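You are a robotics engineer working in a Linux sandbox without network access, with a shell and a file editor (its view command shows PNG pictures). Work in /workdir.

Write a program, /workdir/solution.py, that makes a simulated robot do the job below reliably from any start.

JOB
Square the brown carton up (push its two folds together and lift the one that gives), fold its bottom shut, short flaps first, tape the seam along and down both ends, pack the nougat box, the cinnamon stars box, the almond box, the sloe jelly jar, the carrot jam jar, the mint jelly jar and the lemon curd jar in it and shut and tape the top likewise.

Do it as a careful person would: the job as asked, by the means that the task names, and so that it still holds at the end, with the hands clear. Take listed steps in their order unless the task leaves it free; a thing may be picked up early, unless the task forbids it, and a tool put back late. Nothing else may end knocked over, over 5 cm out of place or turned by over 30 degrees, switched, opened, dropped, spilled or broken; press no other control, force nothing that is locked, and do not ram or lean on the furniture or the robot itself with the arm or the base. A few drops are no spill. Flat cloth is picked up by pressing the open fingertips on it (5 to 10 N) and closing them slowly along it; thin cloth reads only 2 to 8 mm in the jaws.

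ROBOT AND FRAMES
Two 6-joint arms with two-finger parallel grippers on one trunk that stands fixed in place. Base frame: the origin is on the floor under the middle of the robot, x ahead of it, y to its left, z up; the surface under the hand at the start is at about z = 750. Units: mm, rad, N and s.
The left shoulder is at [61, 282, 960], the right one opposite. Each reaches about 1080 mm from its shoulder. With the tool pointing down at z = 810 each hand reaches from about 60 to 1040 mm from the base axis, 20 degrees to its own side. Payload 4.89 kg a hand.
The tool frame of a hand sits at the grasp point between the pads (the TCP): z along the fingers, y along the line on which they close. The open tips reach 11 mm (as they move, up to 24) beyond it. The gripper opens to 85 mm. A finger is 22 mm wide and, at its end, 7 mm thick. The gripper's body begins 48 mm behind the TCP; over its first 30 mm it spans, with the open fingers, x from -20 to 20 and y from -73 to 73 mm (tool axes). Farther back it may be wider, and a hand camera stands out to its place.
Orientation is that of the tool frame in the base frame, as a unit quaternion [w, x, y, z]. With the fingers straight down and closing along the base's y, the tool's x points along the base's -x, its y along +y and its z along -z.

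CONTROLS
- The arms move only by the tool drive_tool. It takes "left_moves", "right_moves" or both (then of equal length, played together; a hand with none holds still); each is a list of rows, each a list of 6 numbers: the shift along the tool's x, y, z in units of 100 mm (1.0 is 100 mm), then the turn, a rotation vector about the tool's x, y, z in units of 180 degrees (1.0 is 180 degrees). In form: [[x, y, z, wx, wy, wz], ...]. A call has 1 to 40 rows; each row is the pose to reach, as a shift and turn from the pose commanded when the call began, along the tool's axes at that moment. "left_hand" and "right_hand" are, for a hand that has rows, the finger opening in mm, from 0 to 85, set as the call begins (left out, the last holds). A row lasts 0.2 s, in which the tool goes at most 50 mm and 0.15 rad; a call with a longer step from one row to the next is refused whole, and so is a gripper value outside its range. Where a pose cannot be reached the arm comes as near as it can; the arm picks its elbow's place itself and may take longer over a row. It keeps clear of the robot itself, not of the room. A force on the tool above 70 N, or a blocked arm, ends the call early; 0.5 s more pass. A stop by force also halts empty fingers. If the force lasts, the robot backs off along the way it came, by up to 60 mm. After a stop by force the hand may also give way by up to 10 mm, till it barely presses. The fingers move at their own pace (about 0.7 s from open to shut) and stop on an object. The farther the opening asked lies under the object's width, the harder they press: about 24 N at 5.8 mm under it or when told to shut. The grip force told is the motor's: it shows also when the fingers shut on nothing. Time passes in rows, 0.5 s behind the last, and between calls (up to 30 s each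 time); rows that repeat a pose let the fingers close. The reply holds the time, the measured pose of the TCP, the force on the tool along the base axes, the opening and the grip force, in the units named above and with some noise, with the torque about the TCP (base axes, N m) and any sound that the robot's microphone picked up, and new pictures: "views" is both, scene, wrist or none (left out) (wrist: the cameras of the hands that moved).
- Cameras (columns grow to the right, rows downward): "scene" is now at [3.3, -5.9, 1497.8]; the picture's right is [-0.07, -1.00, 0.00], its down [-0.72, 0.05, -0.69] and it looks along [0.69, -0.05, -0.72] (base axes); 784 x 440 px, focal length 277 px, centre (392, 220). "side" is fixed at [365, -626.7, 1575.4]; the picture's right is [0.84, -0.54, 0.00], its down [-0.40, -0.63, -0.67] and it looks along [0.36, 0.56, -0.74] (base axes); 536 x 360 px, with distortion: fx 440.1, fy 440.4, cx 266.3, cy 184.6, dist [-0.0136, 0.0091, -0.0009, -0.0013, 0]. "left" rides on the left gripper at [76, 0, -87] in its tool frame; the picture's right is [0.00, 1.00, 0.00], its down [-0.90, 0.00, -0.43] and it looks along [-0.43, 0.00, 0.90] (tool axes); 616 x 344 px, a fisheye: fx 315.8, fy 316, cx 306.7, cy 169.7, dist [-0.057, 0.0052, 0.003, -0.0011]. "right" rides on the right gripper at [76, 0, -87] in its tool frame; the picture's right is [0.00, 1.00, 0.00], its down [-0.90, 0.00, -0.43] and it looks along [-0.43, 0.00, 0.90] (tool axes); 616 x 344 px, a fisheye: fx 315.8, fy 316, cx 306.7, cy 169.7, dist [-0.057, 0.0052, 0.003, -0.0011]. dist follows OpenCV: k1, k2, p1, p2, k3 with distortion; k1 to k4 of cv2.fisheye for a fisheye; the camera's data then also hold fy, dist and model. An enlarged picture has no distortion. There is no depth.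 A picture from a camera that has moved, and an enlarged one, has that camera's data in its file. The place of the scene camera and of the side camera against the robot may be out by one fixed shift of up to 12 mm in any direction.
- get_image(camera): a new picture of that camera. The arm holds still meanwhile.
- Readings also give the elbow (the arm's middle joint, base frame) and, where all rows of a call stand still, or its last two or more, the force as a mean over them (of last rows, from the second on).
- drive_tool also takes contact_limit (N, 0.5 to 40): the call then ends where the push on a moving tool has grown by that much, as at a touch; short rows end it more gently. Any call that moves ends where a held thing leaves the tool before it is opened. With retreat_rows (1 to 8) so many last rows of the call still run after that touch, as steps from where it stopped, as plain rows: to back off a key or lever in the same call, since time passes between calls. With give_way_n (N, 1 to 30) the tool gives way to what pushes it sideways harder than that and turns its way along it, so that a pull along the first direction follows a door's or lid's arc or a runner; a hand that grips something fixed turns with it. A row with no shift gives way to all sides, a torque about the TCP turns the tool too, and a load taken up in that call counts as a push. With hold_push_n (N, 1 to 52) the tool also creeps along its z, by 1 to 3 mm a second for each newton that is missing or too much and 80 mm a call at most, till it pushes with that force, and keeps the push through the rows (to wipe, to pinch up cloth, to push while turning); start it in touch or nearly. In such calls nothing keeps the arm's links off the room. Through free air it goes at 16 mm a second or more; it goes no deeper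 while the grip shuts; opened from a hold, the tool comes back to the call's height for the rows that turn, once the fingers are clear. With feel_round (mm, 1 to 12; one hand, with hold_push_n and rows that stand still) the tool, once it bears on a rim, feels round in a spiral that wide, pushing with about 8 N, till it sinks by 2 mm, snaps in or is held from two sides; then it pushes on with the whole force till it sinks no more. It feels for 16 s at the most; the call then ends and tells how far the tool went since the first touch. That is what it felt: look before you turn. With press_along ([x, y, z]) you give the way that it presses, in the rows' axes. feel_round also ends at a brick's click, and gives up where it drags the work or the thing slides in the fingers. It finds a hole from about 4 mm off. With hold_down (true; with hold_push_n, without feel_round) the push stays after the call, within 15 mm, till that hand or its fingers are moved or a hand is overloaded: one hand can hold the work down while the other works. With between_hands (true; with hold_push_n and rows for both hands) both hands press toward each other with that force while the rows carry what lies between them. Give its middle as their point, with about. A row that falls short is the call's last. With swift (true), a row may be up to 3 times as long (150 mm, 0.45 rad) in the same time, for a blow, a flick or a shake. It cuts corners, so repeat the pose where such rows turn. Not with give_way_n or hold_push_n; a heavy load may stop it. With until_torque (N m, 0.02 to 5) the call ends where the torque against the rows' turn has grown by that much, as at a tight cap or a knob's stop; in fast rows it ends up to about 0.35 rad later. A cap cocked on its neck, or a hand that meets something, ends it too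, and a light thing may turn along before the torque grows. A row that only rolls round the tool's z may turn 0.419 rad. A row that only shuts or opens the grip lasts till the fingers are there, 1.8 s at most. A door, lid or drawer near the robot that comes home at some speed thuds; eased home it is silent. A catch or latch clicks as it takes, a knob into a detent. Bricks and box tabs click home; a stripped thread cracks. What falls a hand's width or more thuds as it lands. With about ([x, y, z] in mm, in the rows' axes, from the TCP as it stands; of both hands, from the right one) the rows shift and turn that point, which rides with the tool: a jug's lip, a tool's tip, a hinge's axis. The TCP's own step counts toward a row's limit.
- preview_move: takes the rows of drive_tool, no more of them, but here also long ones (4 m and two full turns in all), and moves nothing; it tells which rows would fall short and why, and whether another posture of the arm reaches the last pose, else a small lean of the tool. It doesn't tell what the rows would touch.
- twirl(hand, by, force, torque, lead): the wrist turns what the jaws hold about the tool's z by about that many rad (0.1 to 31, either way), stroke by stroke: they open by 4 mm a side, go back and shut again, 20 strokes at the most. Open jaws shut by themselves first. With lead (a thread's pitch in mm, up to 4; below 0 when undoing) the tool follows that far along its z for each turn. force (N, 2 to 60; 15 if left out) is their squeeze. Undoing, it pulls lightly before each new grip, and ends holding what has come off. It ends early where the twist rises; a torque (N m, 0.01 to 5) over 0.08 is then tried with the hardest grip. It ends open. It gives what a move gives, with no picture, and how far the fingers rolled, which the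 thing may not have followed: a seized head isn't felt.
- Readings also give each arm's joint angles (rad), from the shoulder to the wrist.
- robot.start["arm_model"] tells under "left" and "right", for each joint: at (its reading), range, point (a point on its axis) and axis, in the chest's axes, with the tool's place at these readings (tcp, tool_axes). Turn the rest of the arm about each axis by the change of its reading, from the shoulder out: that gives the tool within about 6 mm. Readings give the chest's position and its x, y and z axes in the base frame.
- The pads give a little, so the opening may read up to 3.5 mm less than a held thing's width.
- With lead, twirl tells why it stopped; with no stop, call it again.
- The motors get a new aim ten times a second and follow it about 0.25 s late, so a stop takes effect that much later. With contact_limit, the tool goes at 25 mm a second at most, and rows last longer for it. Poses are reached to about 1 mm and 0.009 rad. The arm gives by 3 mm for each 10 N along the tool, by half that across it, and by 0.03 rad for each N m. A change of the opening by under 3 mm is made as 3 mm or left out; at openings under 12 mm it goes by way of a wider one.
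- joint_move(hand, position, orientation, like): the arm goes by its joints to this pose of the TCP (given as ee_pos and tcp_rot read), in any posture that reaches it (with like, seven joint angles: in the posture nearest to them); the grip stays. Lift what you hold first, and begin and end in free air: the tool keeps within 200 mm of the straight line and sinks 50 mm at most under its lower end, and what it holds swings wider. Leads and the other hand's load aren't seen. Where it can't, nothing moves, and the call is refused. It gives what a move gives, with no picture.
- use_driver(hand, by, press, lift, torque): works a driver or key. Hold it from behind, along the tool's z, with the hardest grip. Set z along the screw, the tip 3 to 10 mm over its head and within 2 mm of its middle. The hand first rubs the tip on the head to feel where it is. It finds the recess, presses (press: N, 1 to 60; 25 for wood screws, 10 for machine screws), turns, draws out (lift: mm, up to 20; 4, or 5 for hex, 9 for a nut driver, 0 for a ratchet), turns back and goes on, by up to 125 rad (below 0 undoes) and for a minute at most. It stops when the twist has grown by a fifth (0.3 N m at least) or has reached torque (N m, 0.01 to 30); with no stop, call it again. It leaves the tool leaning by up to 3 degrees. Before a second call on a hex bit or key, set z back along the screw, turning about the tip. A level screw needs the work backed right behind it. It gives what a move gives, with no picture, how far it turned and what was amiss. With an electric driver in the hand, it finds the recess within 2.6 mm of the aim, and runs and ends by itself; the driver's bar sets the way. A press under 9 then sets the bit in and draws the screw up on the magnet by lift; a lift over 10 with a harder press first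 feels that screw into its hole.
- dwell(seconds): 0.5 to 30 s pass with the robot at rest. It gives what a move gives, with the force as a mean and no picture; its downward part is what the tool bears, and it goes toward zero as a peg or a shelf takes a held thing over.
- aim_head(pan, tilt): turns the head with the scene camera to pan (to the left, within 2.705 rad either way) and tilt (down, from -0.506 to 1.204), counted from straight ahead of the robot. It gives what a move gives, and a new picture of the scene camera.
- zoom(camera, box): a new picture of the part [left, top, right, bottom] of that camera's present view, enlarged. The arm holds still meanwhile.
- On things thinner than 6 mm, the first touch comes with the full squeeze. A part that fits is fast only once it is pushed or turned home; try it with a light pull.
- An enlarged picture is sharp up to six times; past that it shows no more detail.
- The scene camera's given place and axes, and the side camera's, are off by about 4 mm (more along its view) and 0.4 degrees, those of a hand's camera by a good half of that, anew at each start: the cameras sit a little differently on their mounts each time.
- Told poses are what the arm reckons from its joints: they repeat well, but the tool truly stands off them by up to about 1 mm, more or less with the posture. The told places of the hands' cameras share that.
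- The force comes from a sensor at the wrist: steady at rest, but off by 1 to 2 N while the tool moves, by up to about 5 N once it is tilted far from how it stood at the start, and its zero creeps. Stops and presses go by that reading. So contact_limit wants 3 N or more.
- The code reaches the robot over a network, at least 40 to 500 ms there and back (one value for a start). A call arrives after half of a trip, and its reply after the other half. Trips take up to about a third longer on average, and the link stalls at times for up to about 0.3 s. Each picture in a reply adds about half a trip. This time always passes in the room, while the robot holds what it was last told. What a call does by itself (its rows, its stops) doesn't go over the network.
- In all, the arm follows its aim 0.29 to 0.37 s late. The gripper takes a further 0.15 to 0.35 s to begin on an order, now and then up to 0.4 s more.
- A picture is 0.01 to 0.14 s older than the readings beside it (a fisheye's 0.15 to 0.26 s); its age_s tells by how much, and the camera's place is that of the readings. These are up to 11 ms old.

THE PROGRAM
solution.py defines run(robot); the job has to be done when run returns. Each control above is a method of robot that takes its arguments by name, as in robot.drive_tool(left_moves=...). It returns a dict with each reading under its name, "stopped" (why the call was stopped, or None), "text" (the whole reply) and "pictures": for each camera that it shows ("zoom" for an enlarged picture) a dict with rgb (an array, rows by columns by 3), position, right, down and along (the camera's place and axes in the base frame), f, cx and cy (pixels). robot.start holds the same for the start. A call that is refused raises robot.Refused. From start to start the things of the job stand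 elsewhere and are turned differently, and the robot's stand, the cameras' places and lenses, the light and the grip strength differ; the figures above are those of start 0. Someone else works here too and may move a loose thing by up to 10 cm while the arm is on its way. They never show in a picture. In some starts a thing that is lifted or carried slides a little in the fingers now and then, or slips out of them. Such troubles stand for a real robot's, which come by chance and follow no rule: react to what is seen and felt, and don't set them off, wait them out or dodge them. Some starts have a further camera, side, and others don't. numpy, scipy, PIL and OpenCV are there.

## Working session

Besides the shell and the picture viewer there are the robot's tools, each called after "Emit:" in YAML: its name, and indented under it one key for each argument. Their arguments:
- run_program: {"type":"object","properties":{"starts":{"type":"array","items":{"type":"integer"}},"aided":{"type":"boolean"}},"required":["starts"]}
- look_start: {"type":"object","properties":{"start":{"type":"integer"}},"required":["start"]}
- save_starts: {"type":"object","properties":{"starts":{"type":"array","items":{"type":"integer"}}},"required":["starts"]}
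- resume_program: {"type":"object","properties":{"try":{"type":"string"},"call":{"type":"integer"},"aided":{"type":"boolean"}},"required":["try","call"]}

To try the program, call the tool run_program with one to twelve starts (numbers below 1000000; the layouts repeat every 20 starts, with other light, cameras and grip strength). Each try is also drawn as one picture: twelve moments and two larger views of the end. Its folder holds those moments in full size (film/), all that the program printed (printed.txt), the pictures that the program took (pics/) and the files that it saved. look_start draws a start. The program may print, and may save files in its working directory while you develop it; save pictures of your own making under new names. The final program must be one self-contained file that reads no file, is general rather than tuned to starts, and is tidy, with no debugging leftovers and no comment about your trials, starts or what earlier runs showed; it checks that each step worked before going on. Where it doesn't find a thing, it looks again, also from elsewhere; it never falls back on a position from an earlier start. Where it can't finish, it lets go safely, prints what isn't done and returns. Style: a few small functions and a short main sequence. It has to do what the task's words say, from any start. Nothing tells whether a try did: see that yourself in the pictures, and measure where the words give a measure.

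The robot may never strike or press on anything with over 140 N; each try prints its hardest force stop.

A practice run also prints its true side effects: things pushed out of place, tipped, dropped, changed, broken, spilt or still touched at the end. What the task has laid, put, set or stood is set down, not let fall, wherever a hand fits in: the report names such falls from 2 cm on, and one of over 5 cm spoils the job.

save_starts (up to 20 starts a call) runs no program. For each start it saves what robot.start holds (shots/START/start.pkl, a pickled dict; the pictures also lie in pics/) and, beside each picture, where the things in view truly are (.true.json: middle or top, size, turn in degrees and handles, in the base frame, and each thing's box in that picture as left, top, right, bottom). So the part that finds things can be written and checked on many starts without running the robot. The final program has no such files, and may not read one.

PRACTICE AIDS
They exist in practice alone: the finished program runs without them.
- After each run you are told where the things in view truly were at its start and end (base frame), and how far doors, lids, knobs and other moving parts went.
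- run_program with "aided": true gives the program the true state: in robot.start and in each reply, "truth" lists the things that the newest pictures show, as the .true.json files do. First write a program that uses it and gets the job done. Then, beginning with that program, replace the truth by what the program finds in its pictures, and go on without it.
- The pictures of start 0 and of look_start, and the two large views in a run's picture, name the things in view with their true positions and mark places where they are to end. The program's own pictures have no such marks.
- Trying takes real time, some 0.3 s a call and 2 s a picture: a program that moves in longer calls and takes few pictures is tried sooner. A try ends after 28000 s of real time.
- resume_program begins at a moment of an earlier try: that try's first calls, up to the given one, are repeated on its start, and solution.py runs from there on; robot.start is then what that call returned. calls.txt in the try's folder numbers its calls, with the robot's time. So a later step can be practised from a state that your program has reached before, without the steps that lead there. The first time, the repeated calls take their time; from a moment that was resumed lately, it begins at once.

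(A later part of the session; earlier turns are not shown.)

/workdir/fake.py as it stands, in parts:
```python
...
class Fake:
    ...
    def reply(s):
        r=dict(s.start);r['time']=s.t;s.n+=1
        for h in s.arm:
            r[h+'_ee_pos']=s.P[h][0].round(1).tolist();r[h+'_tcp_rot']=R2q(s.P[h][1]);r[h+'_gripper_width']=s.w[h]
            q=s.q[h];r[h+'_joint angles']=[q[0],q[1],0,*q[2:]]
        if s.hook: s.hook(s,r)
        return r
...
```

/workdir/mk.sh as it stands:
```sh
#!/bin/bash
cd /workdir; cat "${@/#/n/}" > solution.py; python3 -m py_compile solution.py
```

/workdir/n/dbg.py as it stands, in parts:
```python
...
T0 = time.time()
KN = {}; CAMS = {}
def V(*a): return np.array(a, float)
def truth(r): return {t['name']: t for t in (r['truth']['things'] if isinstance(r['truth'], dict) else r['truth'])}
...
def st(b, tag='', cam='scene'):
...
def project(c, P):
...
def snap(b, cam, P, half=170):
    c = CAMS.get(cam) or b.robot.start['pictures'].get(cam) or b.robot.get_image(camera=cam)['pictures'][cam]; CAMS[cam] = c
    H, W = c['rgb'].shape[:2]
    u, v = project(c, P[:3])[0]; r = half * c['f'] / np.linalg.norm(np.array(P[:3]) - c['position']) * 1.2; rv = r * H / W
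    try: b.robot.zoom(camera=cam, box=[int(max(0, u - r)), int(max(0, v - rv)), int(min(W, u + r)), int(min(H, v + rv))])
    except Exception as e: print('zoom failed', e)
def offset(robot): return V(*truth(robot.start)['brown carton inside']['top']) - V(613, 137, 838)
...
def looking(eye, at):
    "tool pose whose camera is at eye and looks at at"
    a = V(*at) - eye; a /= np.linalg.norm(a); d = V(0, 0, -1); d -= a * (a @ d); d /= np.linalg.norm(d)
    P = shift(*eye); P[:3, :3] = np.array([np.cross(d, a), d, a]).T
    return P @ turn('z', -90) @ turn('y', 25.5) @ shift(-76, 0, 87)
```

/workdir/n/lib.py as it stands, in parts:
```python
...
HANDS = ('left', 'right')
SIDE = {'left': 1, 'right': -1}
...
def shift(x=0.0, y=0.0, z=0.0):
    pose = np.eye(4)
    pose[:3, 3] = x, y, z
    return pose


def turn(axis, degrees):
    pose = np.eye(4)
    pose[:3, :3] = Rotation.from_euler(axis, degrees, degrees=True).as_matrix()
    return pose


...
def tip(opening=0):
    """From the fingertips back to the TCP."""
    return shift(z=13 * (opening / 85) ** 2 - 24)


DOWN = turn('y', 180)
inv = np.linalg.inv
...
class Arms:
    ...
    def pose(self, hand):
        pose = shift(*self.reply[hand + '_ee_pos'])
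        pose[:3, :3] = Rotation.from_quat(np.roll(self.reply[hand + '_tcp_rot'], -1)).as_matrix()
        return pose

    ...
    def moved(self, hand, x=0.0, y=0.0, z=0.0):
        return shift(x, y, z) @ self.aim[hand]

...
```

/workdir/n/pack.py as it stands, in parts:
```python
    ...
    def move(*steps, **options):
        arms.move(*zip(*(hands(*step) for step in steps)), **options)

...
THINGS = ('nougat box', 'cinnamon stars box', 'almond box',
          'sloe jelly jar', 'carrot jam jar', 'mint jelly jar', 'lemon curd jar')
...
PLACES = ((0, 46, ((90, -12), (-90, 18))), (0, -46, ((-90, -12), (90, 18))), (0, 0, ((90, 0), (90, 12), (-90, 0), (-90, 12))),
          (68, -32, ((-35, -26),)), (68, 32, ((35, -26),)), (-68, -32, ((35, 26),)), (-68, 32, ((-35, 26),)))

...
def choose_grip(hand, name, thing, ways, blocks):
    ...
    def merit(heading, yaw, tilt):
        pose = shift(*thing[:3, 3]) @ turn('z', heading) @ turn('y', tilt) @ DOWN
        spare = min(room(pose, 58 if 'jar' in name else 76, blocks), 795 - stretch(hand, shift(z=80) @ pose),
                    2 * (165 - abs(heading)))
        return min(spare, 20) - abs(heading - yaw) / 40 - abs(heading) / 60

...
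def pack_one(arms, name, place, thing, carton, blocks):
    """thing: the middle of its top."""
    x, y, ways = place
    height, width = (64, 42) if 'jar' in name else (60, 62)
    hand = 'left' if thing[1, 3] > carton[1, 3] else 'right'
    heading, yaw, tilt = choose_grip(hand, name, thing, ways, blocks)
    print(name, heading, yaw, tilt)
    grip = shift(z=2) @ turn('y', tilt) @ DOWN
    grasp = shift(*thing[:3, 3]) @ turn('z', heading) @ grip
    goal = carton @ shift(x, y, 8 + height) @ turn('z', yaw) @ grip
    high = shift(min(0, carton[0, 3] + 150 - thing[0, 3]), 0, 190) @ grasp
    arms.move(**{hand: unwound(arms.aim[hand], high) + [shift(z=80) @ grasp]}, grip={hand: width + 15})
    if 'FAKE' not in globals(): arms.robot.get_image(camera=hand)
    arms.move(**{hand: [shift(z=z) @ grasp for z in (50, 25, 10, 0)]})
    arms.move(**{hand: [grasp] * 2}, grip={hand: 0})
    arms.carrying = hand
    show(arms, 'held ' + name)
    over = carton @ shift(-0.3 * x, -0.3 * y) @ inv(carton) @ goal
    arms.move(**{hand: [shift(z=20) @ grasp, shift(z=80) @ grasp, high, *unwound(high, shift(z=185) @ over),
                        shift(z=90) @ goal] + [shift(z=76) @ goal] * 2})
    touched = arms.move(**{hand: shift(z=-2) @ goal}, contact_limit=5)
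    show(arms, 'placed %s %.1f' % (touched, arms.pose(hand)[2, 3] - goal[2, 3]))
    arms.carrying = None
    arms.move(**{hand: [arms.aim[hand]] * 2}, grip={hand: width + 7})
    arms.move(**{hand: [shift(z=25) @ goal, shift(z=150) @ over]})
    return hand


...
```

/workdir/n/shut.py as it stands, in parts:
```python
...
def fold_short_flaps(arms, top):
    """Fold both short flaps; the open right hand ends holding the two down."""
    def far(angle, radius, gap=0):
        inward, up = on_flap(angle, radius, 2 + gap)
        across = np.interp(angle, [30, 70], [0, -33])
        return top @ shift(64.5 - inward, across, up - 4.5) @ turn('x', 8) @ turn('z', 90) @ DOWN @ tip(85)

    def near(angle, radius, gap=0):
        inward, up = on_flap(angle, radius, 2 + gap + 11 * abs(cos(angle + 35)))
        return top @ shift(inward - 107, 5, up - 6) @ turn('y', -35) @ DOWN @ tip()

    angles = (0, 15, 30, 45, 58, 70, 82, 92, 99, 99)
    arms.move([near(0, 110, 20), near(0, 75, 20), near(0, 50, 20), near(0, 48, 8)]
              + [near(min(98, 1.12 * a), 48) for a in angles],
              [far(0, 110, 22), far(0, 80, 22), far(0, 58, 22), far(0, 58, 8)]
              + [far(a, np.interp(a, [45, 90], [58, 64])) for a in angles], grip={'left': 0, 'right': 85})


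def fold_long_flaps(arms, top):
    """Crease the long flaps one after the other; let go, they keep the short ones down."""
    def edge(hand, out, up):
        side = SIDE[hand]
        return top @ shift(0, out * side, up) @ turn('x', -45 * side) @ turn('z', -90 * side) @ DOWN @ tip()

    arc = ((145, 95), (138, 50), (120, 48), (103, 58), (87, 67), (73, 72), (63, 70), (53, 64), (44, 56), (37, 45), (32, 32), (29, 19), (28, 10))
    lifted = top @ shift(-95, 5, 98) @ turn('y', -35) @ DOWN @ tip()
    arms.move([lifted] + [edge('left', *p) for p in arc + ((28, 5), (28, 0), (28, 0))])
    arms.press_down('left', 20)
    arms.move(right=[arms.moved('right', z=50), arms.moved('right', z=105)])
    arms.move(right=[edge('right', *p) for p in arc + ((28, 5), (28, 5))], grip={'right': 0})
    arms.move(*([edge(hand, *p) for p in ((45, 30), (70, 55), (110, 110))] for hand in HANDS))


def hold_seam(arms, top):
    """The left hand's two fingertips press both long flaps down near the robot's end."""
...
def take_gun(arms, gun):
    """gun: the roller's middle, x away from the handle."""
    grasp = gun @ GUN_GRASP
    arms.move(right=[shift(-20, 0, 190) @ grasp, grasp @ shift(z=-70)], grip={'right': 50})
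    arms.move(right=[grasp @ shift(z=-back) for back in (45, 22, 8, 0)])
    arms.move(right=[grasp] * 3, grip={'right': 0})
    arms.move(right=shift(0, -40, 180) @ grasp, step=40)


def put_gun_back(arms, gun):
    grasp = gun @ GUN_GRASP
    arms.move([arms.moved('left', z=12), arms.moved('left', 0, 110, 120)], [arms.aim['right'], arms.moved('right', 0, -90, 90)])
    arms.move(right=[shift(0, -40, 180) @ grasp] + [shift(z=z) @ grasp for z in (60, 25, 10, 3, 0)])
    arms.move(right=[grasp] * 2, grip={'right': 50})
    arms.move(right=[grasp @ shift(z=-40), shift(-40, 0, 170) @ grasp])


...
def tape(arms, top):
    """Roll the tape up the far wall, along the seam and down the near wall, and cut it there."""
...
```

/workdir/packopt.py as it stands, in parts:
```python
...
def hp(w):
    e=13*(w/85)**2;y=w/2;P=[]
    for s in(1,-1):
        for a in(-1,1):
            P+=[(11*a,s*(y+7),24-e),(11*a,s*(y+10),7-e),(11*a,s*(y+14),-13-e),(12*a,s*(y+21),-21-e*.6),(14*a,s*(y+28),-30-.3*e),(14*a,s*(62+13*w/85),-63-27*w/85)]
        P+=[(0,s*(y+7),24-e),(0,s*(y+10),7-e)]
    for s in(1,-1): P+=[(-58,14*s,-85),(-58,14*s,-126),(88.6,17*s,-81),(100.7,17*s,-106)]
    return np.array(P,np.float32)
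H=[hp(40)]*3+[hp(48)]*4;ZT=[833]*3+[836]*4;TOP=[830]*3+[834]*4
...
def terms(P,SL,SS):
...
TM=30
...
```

View /workdir/v/m.png

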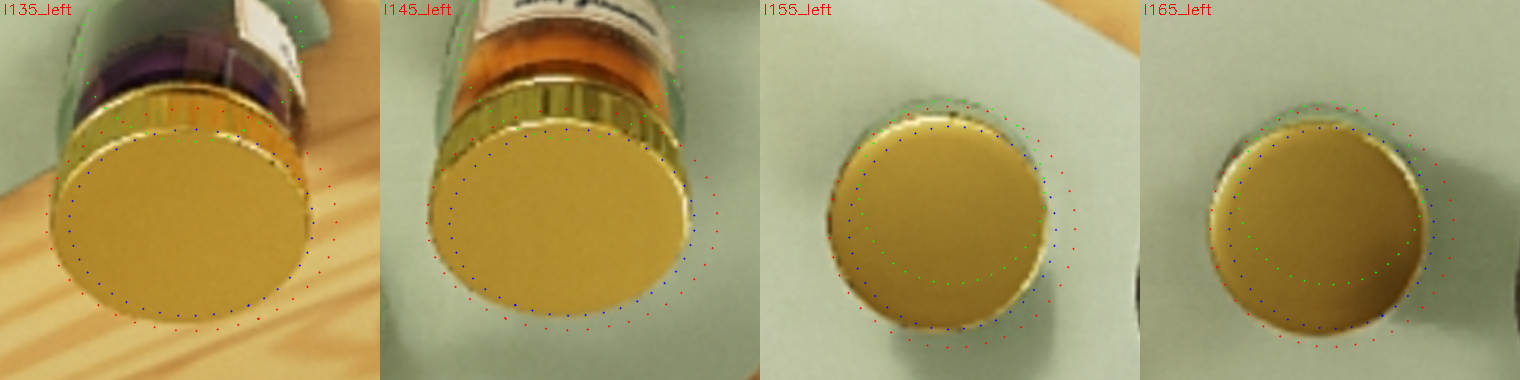

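```bash
cd /workdir && cat > t3.py <<'EOF'
exec(open('packopt.py').read().split("if __name__")[0])
from scipy.optimize import differential_evolution
np.set_printoptions(precision=1,suppress=True,linewidth=200)
def build(v):
    v=np.atleast_2d(v);n=len(v);P=np.zeros((n,7,4),np.float32)
    P[:,0]=(0,46,0,0);P[:,1]=(0,-46,0,0);P[:,2]=(0,0,0,0)
    P[:,3]=v[:,0:4];P[:,4]=v[:,4:8]
    P[:,5]=v[:,0:4]*(-1,1,-1,-1);P[:,6]=v[:,4:8]*(-1,1,-1,-1)
    return P
for w,SS,TM in((50,0,26),(57,0,26),(57,0,32),(57,25,26),(57,30,15),(57,35,20),(60,35,20)):
    H[3:]=[hp(w)]*4
    f=lambda v:terms(build(v),35,SS)[:,9:]
    cur=f(np.array([68,-32,-35,-26,68,32,35,-26.]))[0]
    r=differential_evolution(lambda v:-f(v.T).min(1)-.05*np.minimum(f(v.T),12).mean(1),[(55,80),(-47,-25),(-90,90),(-TM,TM),(55,80),(25,47),(-90,90),(-TM,TM)],vectorized=True,updating='deferred',popsize=30,maxiter=300,seed=1,tol=1e-4,polish=False)
    print(w,SS,TM,'current',cur.min().round(1),'best',f(r.x).min().round(1),r.x.round())
    if w==57 and SS==0 and TM==26: print(cur)
EOF
python3 t3.py
```

```text
50 0 26 current 0.0 best 0.0 [ 67. -26. -29. -26.  70.  35.  37. -26.]
57 0 26 current 0.0 best 0.0 [ 68. -27. -27. -26.  68.  34.  42. -26.]
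[ 13.    0.   13.    0.8  12.   50.1  47.3   8.2  13.   40.4  15.9   0.8  12.    8.2  13.   50.1  47.3  40.4  15.9   9.7  15.    0.8  12.   50.1  47.3   8.2  13.   40.4  15.9  78.8  87.  110.1 101.3
   0.8  12.    8.2  13.   50.1  47.3  40.4  15.9 110.1 101.3  78.8  87.    9.7  15. ]
57 0 32 current 0.0 best 0.0 [ 68. -27. -28. -32.  68.  34.  42. -26.]
57 25 26 current 0.0 best 0.0 [ 68. -26. -27. -26.  68.  35.  44. -20.]
57 30 15 current 0.0 best 0.0 [ 68. -25. -26. -15.  67.  36.  47. -15.]
57 35 20 current 0.0 best 0.0 [ 67. -35. -48. -16.  68.  30.  37. -20.]
60 35 20 current -0.1 best 0.0 [ 68. -25. -25. -20.  67.  35.  48. -16.]
```

```bash
cd /workdir && sed -i 's/\[:,9:\]/[:,12:]/; s/for w,SS,TM in(.*/for w,SS,TM in((50,0,26),(57,0,26),(57,0,32),(57,15,26),(57,35,26),(57,35,10),(60,35,20)):/' t3.py && python3 t3.py
```

```text
50 0 26 current 3.0 best 6.7 [ 64. -29. -36. -26.  64.  29.  36. -26.]
57 0 26 current 0.8 best 4.7 [ 65. -29. -36. -26.  65.  29.  36. -26.]
[  0.8  12.   50.1  47.3   8.2  13.   40.4  15.9   0.8  12.    8.2  13.   50.1  47.3  40.4  15.9   9.7  15.    0.8  12.   50.1  47.3   8.2  13.   40.4  15.9  78.8  87.  110.1 101.3   0.8  12.    8.2
  13.   50.1  47.3  40.4  15.9 110.1 101.3  78.8  87.    9.7  15. ]
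57 0 32 current 0.8 best 4.9 [ 62. -27. -31. -32.  65.  28.  36. -26.]
57 15 26 current 0.8 best 4.7 [ 65. -29. -36. -26.  65.  29.  36. -26.]
57 35 26 current 0.8 best 4.7 [ 65. -29. -36. -26.  65.  29.  36. -26.]
57 35 10 current 0.8 best 4.1 [ 64. -27. -43.  -9.  64.  27.  43.  -9.]
60 35 20 current -0.1 best 4.2 [ 65. -27. -43. -12.  65.  27.  43. -12.]
```

```bash
cd /workdir && for r in 019_start14 019_start4 021_start14 021_start4; do echo == $r; grep -v "^ *bear" runs/$r/printed.txt | head -32 | sed -E 's/ w=[0-9]+//; s/ L \[.*//' | cut -c1-210 | grep -v "^pressed\|^pinched" ; done
```

```text
== 019_start14
rel t=14.8
      carton[649, 44, 764] y-91 t0 carton inside[607, 44, 838] y-91 t lw=34 red tape gun[651, -240, 791] y3.0 t0 rw=34 Kw=146
down t=32.6
      carton[495, 11, 883] y-88 t90 carton inside[569, 14, 926] y-88 t lw=88 rw=88 Kw=92
yawed t=42.9
      carton[611, 107, 883] y-163 t90 carton inside[633, 36, 926] y-163 t rw=59 Kw=121 lw=59
standing [593.5  35.  883. ] 17.0
FAILED stopped in row 30 (left hand): the force on the tool passed its limit at 77 N (the readings are from after the stop); the commanded pose is now the measured one t=49.7
      carton[630, 108, 891] y-159 t90 carton inside[654, 37, 932] y-159 t fbf=2 rw=91 Kw=89 lbf=6
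== 019_start4
rel t=15.8
      carton[605, 28, 764] y-90 t0 carton inside[563, 28, 838] y-90 t lw=36 red tape gun[608, -254, 791] y3.0 t0 Kw=144
down t=34.5
      carton[605, 28, 764] y-90 t0 carton inside[563, 28, 838] y-90 t Kw=144 lw=36
yawed t=46.6
      carton[605, 28, 764] y-90 t0 carton inside[563, 28, 838] y-90 t Kw=144 lw=36
standing [604.5 -30.  809. ] -90.0
shorts t=49.4
      carton[605, 28, 764] y-90 t0 carton inside[563, 28, 838] y-90 t Kw=144 lw=36
standing [604.5 -30.  809. ] -90.0
long 1 t=61.1
      carton[605, 28, 764] y-90 t0 carton inside[563, 28, 838] y-90 t Kw=144 lw=36
long 2 t=68.2
      carton[605, 28, 764] y-90 t0 carton inside[563, 28, 838] y-90 t Kw=144 lw=36
creased t=71.0
      carton[605, 28, 764] y-90 t0 carton inside[563, 28, 838] y-90 t Kw=144 lw=36
standing [604.5 -30.  809. ] -90.0
held t=81.1
      carton[605, 28, 764] y-90 t0 carton inside[563, 28, 838] y-90 t Kw=144 lw=36
gun t=89.1
      carton[605, 28, 764] y-90 t0 carton inside[563, 28, 838] y-90 t Kw=144 lw=36
standing [604.5 -30.  809. ] -90.0
== 021_start14
rel t=14.9
      carton[648, 44, 764] y-91 t0 carton inside[606, 45, 838] y-91 t lw=34 red tape gun[651, -240, 791] y3.0 t0 rw=34 Kw=146
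down t=32.7
      carton[492, 10, 883] y-90 t90 carton inside[567, 10, 926] y-90 t lw=90 rw=90 Kw=90
yawed t=43.9
      carton[597, -52, 883] y8 t90 carton inside[587, 22, 926] y8 t lw=82 Kw=98 red tape gun[651, -240, 791] y3.0 t0
standing [596.5  22.5 883. ] 8.0
shorts t=50.4
      carton[598, -68, 883] y-6 t90 carton inside[605, 6, 926] y-6 t lbf=97 rbf=97 lw=92 Kw=88 rw=92
standing [602.   6. 883.] -6.0
long 1 t=58.0
      carton[598, -66, 883] y-6 t90 carton inside[605, 8, 926] y-6 t Kbf=90 rbf=99 lbf=98 Kw=88 rw=92 lw=92
long 2 t=64.0
      carton[598, -67, 883] y-5 t90 carton inside[605, 7, 926] y-5 t Kbf=90 fbf=88 Kw=88 lbf=90 rbf=90 rw=92 lw=92
creased t=65.9
      carton[596, -66, 883] y-5 t90 carton inside[602, 8, 926] y-5 t fbf=44 Kbf=50 Kw=90 rbf=87 lbf=87 rw=90 lw=90
standing [602.   8. 883.] -5.0
held t=73.7
      carton[596, -67, 883] y-5 t90 carton inside[602, 7, 926] y-5 t lbf=90 lw=90 Kbf=90 fbf=90 Kw=90 rbf=90
gun t=83.0
      carton[596, -68, 883] y-5 t90 carton inside[602, 6, 926] y-5 t lbf=90 lw=90 Kbf=90 fbf=90 red tape gun[652, -279, 961] y3.0 t9 Kw=90 rbf=90
standing [602.    6.5 883. ] -5.0
ready t=88.0
wall t=90.1
      carton[596, -67, 883] y-5 t90 carton inside[602, 7, 926] y-5 t lbf=90 lw=90 Kbf=90 fbf=90 red tape gun[760, 1, 1021] y55.0 t99 Kw=90 rbf=90
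wall top t=92.5
corner t=94.3
   crept [ 2.8 -1.9 -4.9] t=97.1
top t=97.1
      carton[595, -68, 883] y-4 t90 carton inside[601, 6, 926] y-4 t lbf=90 lw=90 Kbf=90 fbf=90 red tape gun[713, 1, 1090] y7.0 t90 Kw=90 rbf=90
== 021_start4
rel t=15.8
      carton[605, 28, 764] y-90 t0 carton inside[563, 28, 838] y-90 t lw=36 red tape gun[608, -254, 791] y3.0 t0 Kw=144
down t=35.2
      carton[450, -4, 885] y-90 t90 carton inside[525, -4, 927] y-90 t lw=90 rw=90 Kw=90
yawed t=48.1
      carton[552, -72, 883] y6 t90 carton inside[544, 2, 926] y6 t lw=84 Kw=96 rw=84
standing [552.5   2.5 883. ] 6.0
shorts t=55.3
      carton[550, -87, 883] y-8 t90 carton inside[560, -14, 926] y-8 t lbf=98 rbf=97 lw=92 Kw=88
standing [557. -13. 883.] -8.0
long 1 t=62.5
      carton[550, -86, 883] y-8 t90 carton inside[560, -12, 926] y-8 t Kbf=90 rbf=99 lbf=98 Kw=88 lw=92
long 2 t=69.5
      carton[550, -87, 883] y-8 t90 carton inside[560, -13, 926] y-8 t Kbf=90 fbf=90 Kw=88 lbf=90 lw=92
creased t=72.2
      carton[548, -86, 883] y-7 t90 carton inside[557, -12, 926] y-7 t Kbf=50 fbf=47 Kw=90 rbf=87 lbf=87 rw=90 lw=90
standing [557. -12. 883.] -7.0
held t=80.0
      carton[548, -86, 883] y-7 t90 carton inside[557, -13, 926] y-7 t lbf=90 lw=90 fbf=90 Kbf=90 Kw=90
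gun t=91.2
      carton[548, -87, 883] y-7 t90 carton inside[557, -13, 926] y-7 t lbf=90 lw=90 fbf=90 Kbf=90 red tape gun[609, -293, 961] y3.0 t9 Kw=90
standing [557. -13. 883.] -7.0
ready t=97.1
wall t=99.4
      carton[548, -87, 883] y-7 t90 carton inside[557, -13, 926] y-7 t lbf=90 lw=90 fbf=90 Kbf=90 red tape gun[714, -24, 1017] y51.0 t99 Kw=90
wall top t=102.5
top t=106.5
      carton[547, -87, 883] y-7 t90 carton inside[556, -13, 926] y-7 t lbf=90 lw=90 fbf=90 Kbf=90 red tape gun[582, -7, 1093] y10.0 t97 Kw=90 rbf=90
FAILED stopped in row 3 (left hand): the held thing left the tool; the commanded pose is now the measured one t=109.9
      carton[545, -84, 883] y-7 t90 carton inside[555, -11, 926] y-7 t lbf=90 red tape gun[582, -7, 1093] y11.0 t97 lw=90 Kbf=90 fbf=62 Kw=90 rbf=90
```

```bash
cd /workdir && ls runs/021_start14/pics | grep png | tr '\n' ' '; ls runs/021_start4/pics | grep png | tr '\n' ' '; P=runs/021_start14/pics; python3 - <<'EOF'
import cv2,glob,numpy as np
out=[]
for r in ('021_start14','021_start4'):
    fs=sorted(glob.glob(f'/workdir/runs/{r}/pics/*_scene.png'))[:8]
    row=[]
    for f in fs:
        im=cv2.imread(f)[130:330,292:492]; im=cv2.resize(im,None,fx=1.9,fy=1.9,interpolation=cv2.INTER_CUBIC); cv2.putText(im,f[-13:-4],(3,14),0,.5,(0,0,255)); row.append(im)
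    while len(row)<8: row.append(row[0]*0)
    out+=[np.hstack(row[:4]),np.hstack(row[4:])]
cv2.imwrite('/workdir/v/m.png',np.vstack(out[:3]))
EOF
```

```text
000_left.png 000_right.png 000_scene.png 000_side.png 007_scene.png 014_scene.png 020_scene.png 023_scene.png 027_scene.png 031_scene.png 033_scene.png 037_scene.png 043_scene.png 047_scene.png 049_zoom.png 053_scene.png 054_zoom.png 056_scene.png 057_zoom.png 000_left.png 000_right.png 000_scene.png 000_side.png 007_scene.png 014_scene.png 020_scene.png 023_scene.png 026_scene.png 030_scene.png 032_scene.png 036_scene.png 042_scene.png 046_scene.png 048_zoom.png 051_scene.png 052_zoom.png 054_scene.png 055_zoom.png 
```

View /workdir/v/m.png

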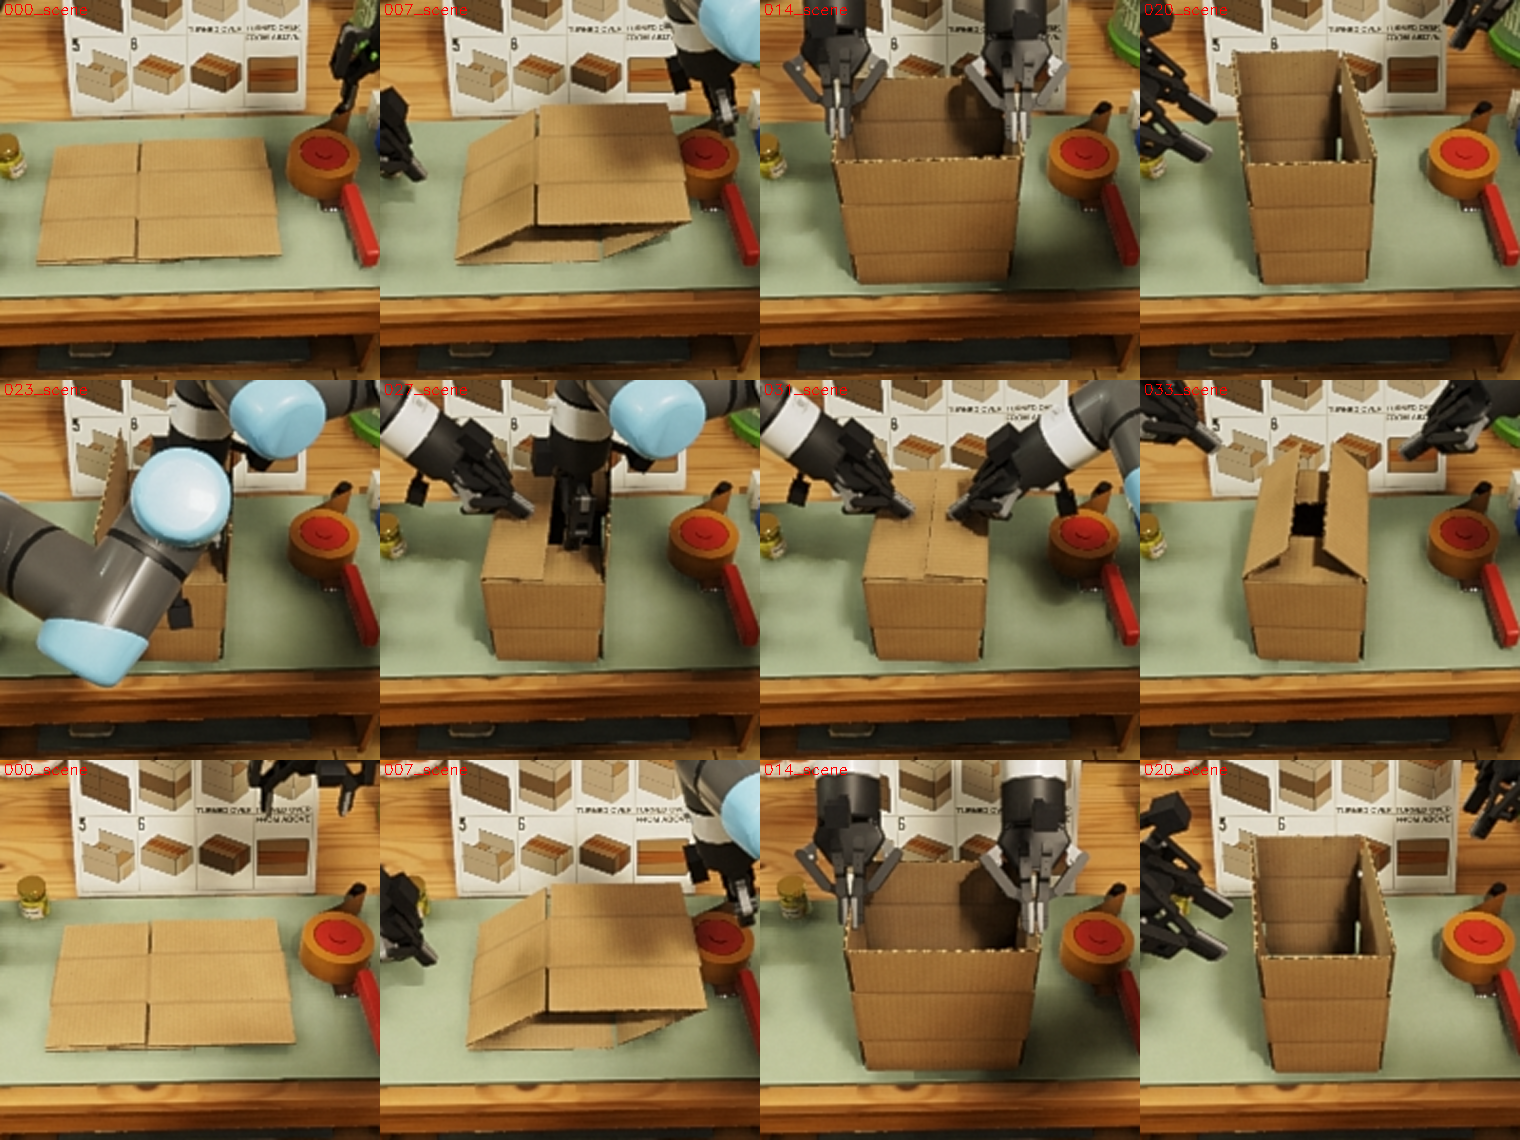

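```bash
cd /workdir && grep -n "" runs/028_start14/calls.txt | sed -n '108,120p' | cut -c1-100; grep -n "t=224.8\|t=231.4" runs/028_start14/printed.txt | cut -c1-80
python3 - <<'EOF'
s=open('/workdir/n/pack.py').read()
s=s.replace("(68, -32, ((-35, -26),)), (68, 32, ((35, -26),)), (-68, -32, ((35, 26),)), (-68, 32, ((-35, 26),)))","(65, -29, ((-36, -26),)), (65, 29, ((36, -26),)), (-65, -29, ((36, 26),)), (-65, 29, ((-36, 26),)))")
s=s.replace("58 if 'jar' in name else 76","66 if 'jar' in name else 76").replace("(64, 42) if","(64, 50) if")
s=s.replace("if 'FAKE' not in globals(): arms.robot.get_image(camera=hand)","keep(arms, 'pre ' + name, hand)")
open('/workdir/n/pack.py','w').write(s)
s=open('/workdir/n/shut.py').read()
s=s.replace("""    lifted = top @ shift(-95, 5, 98) @ turn('y', -35) @ DOWN @ tip()
    arms.move([lifted] + [edge('left', *p) for p in arc + ((28, 5), (28, 0), (28, 0))])
""","""    arms.move([edge('left', *p) for p in arc + ((28, 5), (28, 0), (28, 0))])
""").replace("""for a in angles], grip={'left': 0, 'right': 85})
""","""for a in angles], grip={'left': 0, 'right': 85})
    arms.move([top @ shift(-95, 5, 98) @ turn('y', -35) @ DOWN @ tip(),
               top @ shift(0, 150, 100) @ turn('x', -45) @ turn('z', -90) @ DOWN @ tip()])
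""").replace("""    arms.move(right=[grasp @ shift(z=-back) for back in (45, 22, 8, 0)])""","""    keep(arms, 'pre gun', 'right')
    arms.move(right=[grasp @ shift(z=-back) for back in (45, 22, 8, 0)])""")
open('/workdir/n/shut.py','w').write(s)
s=open('/workdir/n/dbg.py').read()
s+='''
KEPT = []
def keep(b, tag, cam, P=None, half=190):
    "save a picture with all that is known of the truth"
    if 'FAKE' in globals(): return
    import pickle
    if P is None: r = b.robot.get_image(camera=cam); pic = r['pictures'][cam]
    else:
        c = CAMS.get(cam) or b.robot.get_image(camera=cam)['pictures'][cam]; CAMS[cam] = c
        H, W = c['rgb'].shape[:2]; u, v = project(c, P[:3])[0]; rv = half * c['f'] / np.linalg.norm(np.array(P[:3]) - c['position']); ru = rv * W / H
        r = b.robot.zoom(camera=cam, box=[int(max(0, u - ru)), int(max(0, v - rv)), int(min(W, u + ru)), int(min(H, v + rv))]); pic = r['pictures']['zoom']
    T = truth(r); KN.update(T); KEPT.append(tag)
    pickle.dump(dict(tag=tag, pic=pic, fresh=T, known=dict(KN), time=r['time']), open('k%03d.pkl' % len(KEPT), 'wb'))
'''
s=s.replace("    CAMS = {}","    CAMS = {}")
open('/workdir/n/dbg.py','w').write(s)
EOF
cat > n/x5.py <<'EOF'
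def run(robot):
    arms = Arms(robot); KN.update(truth(robot.start))
    o = V(-6, -35, 0)
    try: rest(arms, o)
    except Failed as e:
        st(arms, 'FAILED ' + str(e)); snap(arms, 'side', V(600, 0, 880), 250)
def where(arms, guess, tag):
    st(arms, tag); keep(arms, tag, 'scene', guess[:3, 3] + V(0, 0, 90))
    if 'FAKE' in globals(): return guess
    t = KN['brown carton']; P = shift(*t['centre'][:2], 762) @ turn('z', (t['yaw'] + 90) % 180 - 90)
    return min((P @ shift(y=s * 74.5) for s in (1, -1)), key=lambda Q: np.linalg.norm((Q - guess)[:3, 3]))
def rest(arms, o):
    O = shift(*o); spot = shift(max(605 + o[0], 530), 45 + o[1], 762); c = spot[:3, 3] + V(0, 0, 100)
    gun = O @ shift(802, -247, 791) @ turn('z', 3)
    for n, (x, y, a) in {'sloe jelly jar': (827, 370, 0), 'carrot jam jar': (615, 295, 0), 'mint jelly jar': (539, 282, 0), 'lemon curd jar': (718, 270, 0)}.items():
        KN.setdefault(n, {'centre': [x, y, 792], 'yaw': a, 'tilt': 0})
    carton = where(arms, spot, 'boxes')
    park = {h: spot @ shift(0, 260 * SIDE[h], 290) @ turn('z', -45 * SIDE[h]) @ DOWN for h in HANDS}
    def top_of(name):
        t = FAKE.T[name] if 'FAKE' in globals() else KN[name]
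        return shift(*t['centre'][:2], 826 if 'jar' in name else 822) @ turn('z', t['yaw'])
    for k, (name, place) in list(enumerate(zip(THINGS, PLACES)))[3:]:
        blocks = [(top_of(n), (25, 25) if 'jar' in n else (31, 17)) for n in THINGS[k + 1:]]
        blocks += [(carton @ shift(z=172), (109, 120)), (O @ shift(1000, 20, 1015), (95, 210)), (gun @ shift(-104, 61, 34), (50, 50))]
        hand = pack_one(arms, name, place, top_of(name), carton, blocks)
        keep(arms, 'left ' + name, hand)
        if name in ('almond box', 'lemon curd jar'): arms.move(**{hand: park[hand]})
        carton = where(arms, spot, 'packed')
        if name in KN: print('    in carton', (inv(carton) @ [*KN[name]['centre'], 1])[:3].round(), KN[name]['yaw'], KN[name]['tilt'])
    snap(arms, 'side', c)
    top = carton @ shift(z=100)
    fold_short_flaps(arms, top); top = where(arms, spot, 'shorts') @ shift(z=100)
    fold_long_flaps(arms, top); top = where(arms, spot, 'creased') @ shift(z=100)
    hold_seam(arms, top); st(arms, 'held'); snap(arms, 'side', c)
    t = KN.get('red tape gun')
    if 'FAKE' not in globals(): gun = shift(*t['centre'][:2], 791) @ turn('z', t['yaw']) @ shift(142, -50.5)
    take_gun(arms, gun); arms.carrying = 'right'
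    tape(arms, where(arms, spot, 'gun') @ shift(z=100)); print('heard', arms.heard)
    arms.move([arms.moved('left', z=12), arms.moved('left', 0, 60, 70), looking(c + V(170, 200, 110), c + V(40, 0, -30))], [arms.aim['right'], arms.moved('right', 0, -90, 90), arms.moved('right', 0, -200, 120)], grip={'left': 85})
    keep(arms, 'far', 'left'); where(arms, spot, 'taped')
    put_gun_back(arms, gun); where(arms, spot, 'end'); snap(arms, 'side', c)
EOF
python3 - <<'EOF'
s=open('/workdir/n/shut.py').read()
s=s.replace("""    arms.move([arms.moved('left', z=12), arms.moved('left', 0, 110, 120)], [arms.aim['right'], arms.moved('right', 0, -90, 90)])
""","").replace("""    arms.move(right=[grasp] * 2, grip={'right': 50})""","""    arms.carrying = None
    arms.move(right=[grasp] * 2, grip={'right': 50})""")
open('/workdir/n/shut.py','w').write(s)
EOF
cat > n/xf.py <<'EOF'
def run(robot):
    o = offset(robot); o[2] = 0; arms = Arms(robot); global bear_on
    bear_on = lambda arms, pose, n, d, g: (arms.move(right=[pose(d)] * 2, step=8), d)[1]
    cnt = [0]
    def force(h): cnt[0] += 1; return V(0, SIDE[h] * 11 * ((cnt[0] - 1) // 2 % 2), 20)
    arms.force = force; arms.press_down = lambda *a: 0
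    global snap, show; snap = lambda *a: 0
    show = lambda b, tag='': print('%.0f %s' % (b.reply['time'], tag), end='; ')
    arms.move(*[shift(600, 260 * SIDE[h], 1050) @ turn('z', -45 * SIDE[h]) @ DOWN for h in HANDS]); rest(arms, o)
EOF
./mk.sh lib.py dbg.py open.py shut.py pack.py x5.py xf.py && python3 fake.py 14; ./mk.sh lib.py dbg.py open.py shut.py pack.py x5.py
```

```text
108:108 227.5 s get_image
109:109 229.2 s drive_tool
110:110 231.4 s drive_tool
111:111 236.3 s drive_tool
112:112 240.5 s drive_tool
113:113 242.4 s drive_tool
114:114 244.0 s drive_tool
115:115 244.2 s get_image
116:116 247.3 s drive_tool
117:117 247.4 s get_image
118:118 249.1 s drive_tool
119:119 251.4 s drive_tool
120:120 255.6 s drive_tool
20:packed t=224.8 w=1213 L [598.4, 269.9, 1052.4] F[0.1, -0.1, -0.1] w0.0 | R [5
24:held sloe jelly jar t=231.4 w=1255 L [827.1, 369.9, 830.0] F[0.0, -0.4, 0.9] 
2 boxes; sloe jelly jar -30 -36 -26
  !! near call 3 {'l-sloe jelly jar': (6, 3)}
  !! near call 4 {'l-sloe jelly jar': (-7, 1)}
7 held sloe jelly jar;   !! near call 5 {'l-sloe jelly jar': (-2, 0)}
16 placed False -2.0; 19 packed;     in carton [228. 360.  30.] 0 0
carrot jam jar 30 36 -26
  !! near call 10 {'l-carrot jam jar': (5, 3)}
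  !! near call 11 {'l-carrot jam jar': (-8, 1)}
24 held carrot jam jar;   !! near call 12 {'l-carrot jam jar': (-2, 0)}
32 placed False -2.0; 35 packed;     in carton [ 16. 285.  30.] 0 0
mint jelly jar 30 36 26
  !! near call 17 {'l-mint jelly jar': (-1, 2)}
  !! near call 18 {'l-mint jelly jar': (-11, 1)}
41 held mint jelly jar;   !! near call 19 {'l-mint jelly jar': (-2, 0)}
49 placed False -2.0; 52 packed;     in carton [-60. 272.  30.] 0 0
lemon curd jar -30 -36 26
  !! near call 24 {'l-lemon curd jar': (6, 3)}
  !! near call 25 {'l-lemon curd jar': (-6, 1)}
58 held lemon curd jar;   !! near call 26 {'l-lemon curd jar': (-2, 0)}
66 placed False -2.0; 71 packed;     in carton [119. 260.  30.] 0 0
79 shorts; 91 creased; 96 held; 104 gun; 112 wall; 117 top; 127 round; 131 cut; heard 
138 taped; 146 end; time 146.07999999999998 calls 57
```

Emit:
resume_program:
  try: "028_start14"
  call: 106
  aided: true

```text
start 14: the program crashed; ended at 226 s after 3 calls; force stops 0; side effects: none; picture: runs/029_start14/film.png
truly, at the start (base frame, mm): brown carton middle [649.0, 102.0, 764.0], turned -90.0 degrees; nougat box middle [612.0, -365.0, 792.0], turned 34.0 degrees; brown carton inside top [607.0, 102.0, 838.0], turned -90.0 degrees; cinnamon stars box middle [745.0, -366.0, 792.0], turned -90.0 degrees; almond box middle [811.0, -367.0, 792.0], turned -90.0 degrees; sloe jelly jar middle [827.0, 370.0, 794.0], turned 162.0 degrees; carrot jam jar middle [615.0, 295.0, 794.0], turned -74.0 degrees; mint jelly jar middle [539.0, 282.0, 794.0], turned 78.0 degrees; lemon curd jar middle [718.0, 270.0, 794.0], turned -20.0 degrees; red tape gun middle [651.0, -240.0, 791.0], turned 3.0 degrees; brown carton right bottom flap middle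 [567.0, -76.0, 766.0], turned to -0.0 degrees (shut 90.0, open 0.0); brown carton left wall middle [649.0, 134.0, 770.0], turned to 2.0 degrees (shut 90.0, open 0.0); brown carton left top flap middle [730.0, 134.0, 770.0], turned to 0.0 degrees (shut 90.0, open 0.0); brown carton back bottom flap middle [563.0, -43.0, 773.0], turned to 0.0 degrees (shut 90.0, open 0.0); brown carton right wall middle [648.0, -76.0, 766.0], turned to 2.0 degrees (shut 90.0, open 0.0); brown carton left bottom flap middle [568.0, 135.0, 770.0], turned to 0.0 degrees (shut 90.0, open 0.0)
truly, at the end (base frame, mm): brown carton middle [598.0, -65.0, 812.0], turned 180.0 degrees; nougat box middle [599.0, 58.0, 796.0], turned 0.0 degrees; cinnamon stars box middle [599.0, -35.0, 796.0], turned -180.0 degrees; almond box middle [599.0, 8.0, 796.0], turned 0.0 degrees; sloe jelly jar middle [827.0, 370.0, 794.0], turned 162.0 degrees; carrot jam jar middle [615.0, 295.0, 794.0], turned -74.0 degrees; mint jelly jar middle [539.0, 282.0, 794.0], turned 78.0 degrees; lemon curd jar middle [718.0, 270.0, 794.0], turned -20.0 degrees; brown carton front top flap middle [598.0, -86.0, 890.0], turned to -35.1 degrees (shut 90.0, open 0.0); brown carton back top flap middle [599.0, 105.0, 890.0], turned to -35.2 degrees (shut 90.0, open 0.0); red tape gun middle [651.0, -239.0, 791.0], turned 3.0 degrees; brown carton back wall middle [599.0, 84.0, 812.0], turned to 90.2 degrees (shut 90.0, open 0.0); brown carton left top flap middle [706.0, 10.0, 893.0], turned to -0.7 degrees (shut 90.0, open 0.0); brown carton right top flap middle [492.0, 10.0, 893.0], turned to 0.1 degrees (shut 90.0, open 0.0); brown carton front bottom flap middle [599.0, -28.0, 764.0], turned to 90.2 degrees (shut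 90.0, open 0.0); brown carton left wall middle [705.0, 10.0, 812.0], turned to 89.8 degrees (shut 90.0, open 0.0)
truly, parts that move: brown carton right bottom flap turns from 90 (shut) to 0 (open) degrees: -0 at the start, -0 to 89.9 on the way, 89.9 at the end; brown carton left wall turns from 90 (shut) to 0 (open) degrees: 2 at the start, 2 to 89.8 on the way, 89.8 at the end; brown carton left top flap turns from 90 (shut) to 0 (open) degrees: 0 at the start, -0.7 to 0 on the way, -0.7 at the end; brown carton back bottom flap turns from 90 (shut) to 0 (open) degrees: 0 at the start, 0 to 90.3 on the way, 90.2 at the end; brown carton right wall turns from 90 (shut) to 0 (open) degrees: 2 at the start, 2 to 89.9 on the way, 89.8 at the end; brown carton left bottom flap turns from 90 (shut) to 0 (open) degrees: 0 at the start, 0 to 89.9 on the way, 89.9 at the end; brown carton back top flap turns from 90 (shut) to 0 (open) degrees: 0.9 at the start, -35.2 to 0.9 on the way, -35.2 at the end; brown carton front top flap turns from 90 (shut) to 0 (open) degrees: 0.2 at the start, -35.1 to 0.2 on the way, -35.1 at the end
boxes t=224.8 w=375 L [598.4, 269.6, 1052.3] F[-0.1, 0.1, 0.2] w0.0 | R [599.4, -250.5, 1043.1] F[-0.2, 0.4, -0.2] w69.2 | ['taken']
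      carton[598, -65, 812] y180 t90 ftf=-35 Ktf=-35 red tape gun[651, -239, 791] y3.0 t0 Kw=90 fbf=90 lw=90
Traceback (most recent call last):
  File "solution.py", line 515, in run
    try: rest(arms, o)
         ~~~~^^^^^^^^^
  File "solution.py", line 528, in rest
    carton = where(arms, spot, 'boxes')
  File "solution.py", line 519, in where
    st(arms, tag); keep(arms, tag, 'scene', guess[:3, 3] + V(0, 0, 90))
                   ~~~~^^^^^^^^^^^^^^^^^^^^^^^^^^^^^^^^^^^^^^^^^^^^^^^^
  File "solution.py", line 187, in keep
    pickle.dump(dict(tag=tag, pic=pic, fresh=T, known=dict(KN), time=r['time']), open('k%03d.pkl' % len(KEPT), 'wb'))
                                                                     ~^^^^^^^^
KeyError: 'time'
```

```bash
cd /workdir && sed -i "s/, time=r\['time'\])/, time=b.reply.get('time'))/; s/T = truth(r); KN.update(T); KEPT/T = truth(r) if 'truth' in r else {}; KN.update(T); KEPT/" n/dbg.py && tail -14 n/dbg.py && ./mk.sh lib.py dbg.py open.py shut.py pack.py x5.py && python3 -c "import ast;ast.parse(open('solution.py').read())" && ls runs | tail -3
```

```text
    return P @ turn('z', -90) @ turn('y', 25.5) @ shift(-76, 0, 87)

KEPT = []
def keep(b, tag, cam, P=None, half=190):
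    "save a picture with all that is known of the truth"
    if 'FAKE' in globals(): return
    import pickle
    if P is None: r = b.robot.get_image(camera=cam); pic = r['pictures'][cam]
    else:
        c = CAMS.get(cam) or b.robot.get_image(camera=cam)['pictures'][cam]; CAMS[cam] = c
        H, W = c['rgb'].shape[:2]; u, v = project(c, P[:3])[0]; rv = half * c['f'] / np.linalg.norm(np.array(P[:3]) - c['position']); ru = rv * W / H
        r = b.robot.zoom(camera=cam, box=[int(max(0, u - ru)), int(max(0, v - rv)), int(min(W, u + ru)), int(min(H, v + rv))]); pic = r['pictures']['zoom']
    T = truth(r) if 'truth' in r else {}; KN.update(T); KEPT.append(tag)
    pickle.dump(dict(tag=tag, pic=pic, fresh=T, known=dict(KN), time=b.reply.get('time')), open('k%03d.pkl' % len(KEPT), 'wb'))
027_start14
028_start14
029_start14
```

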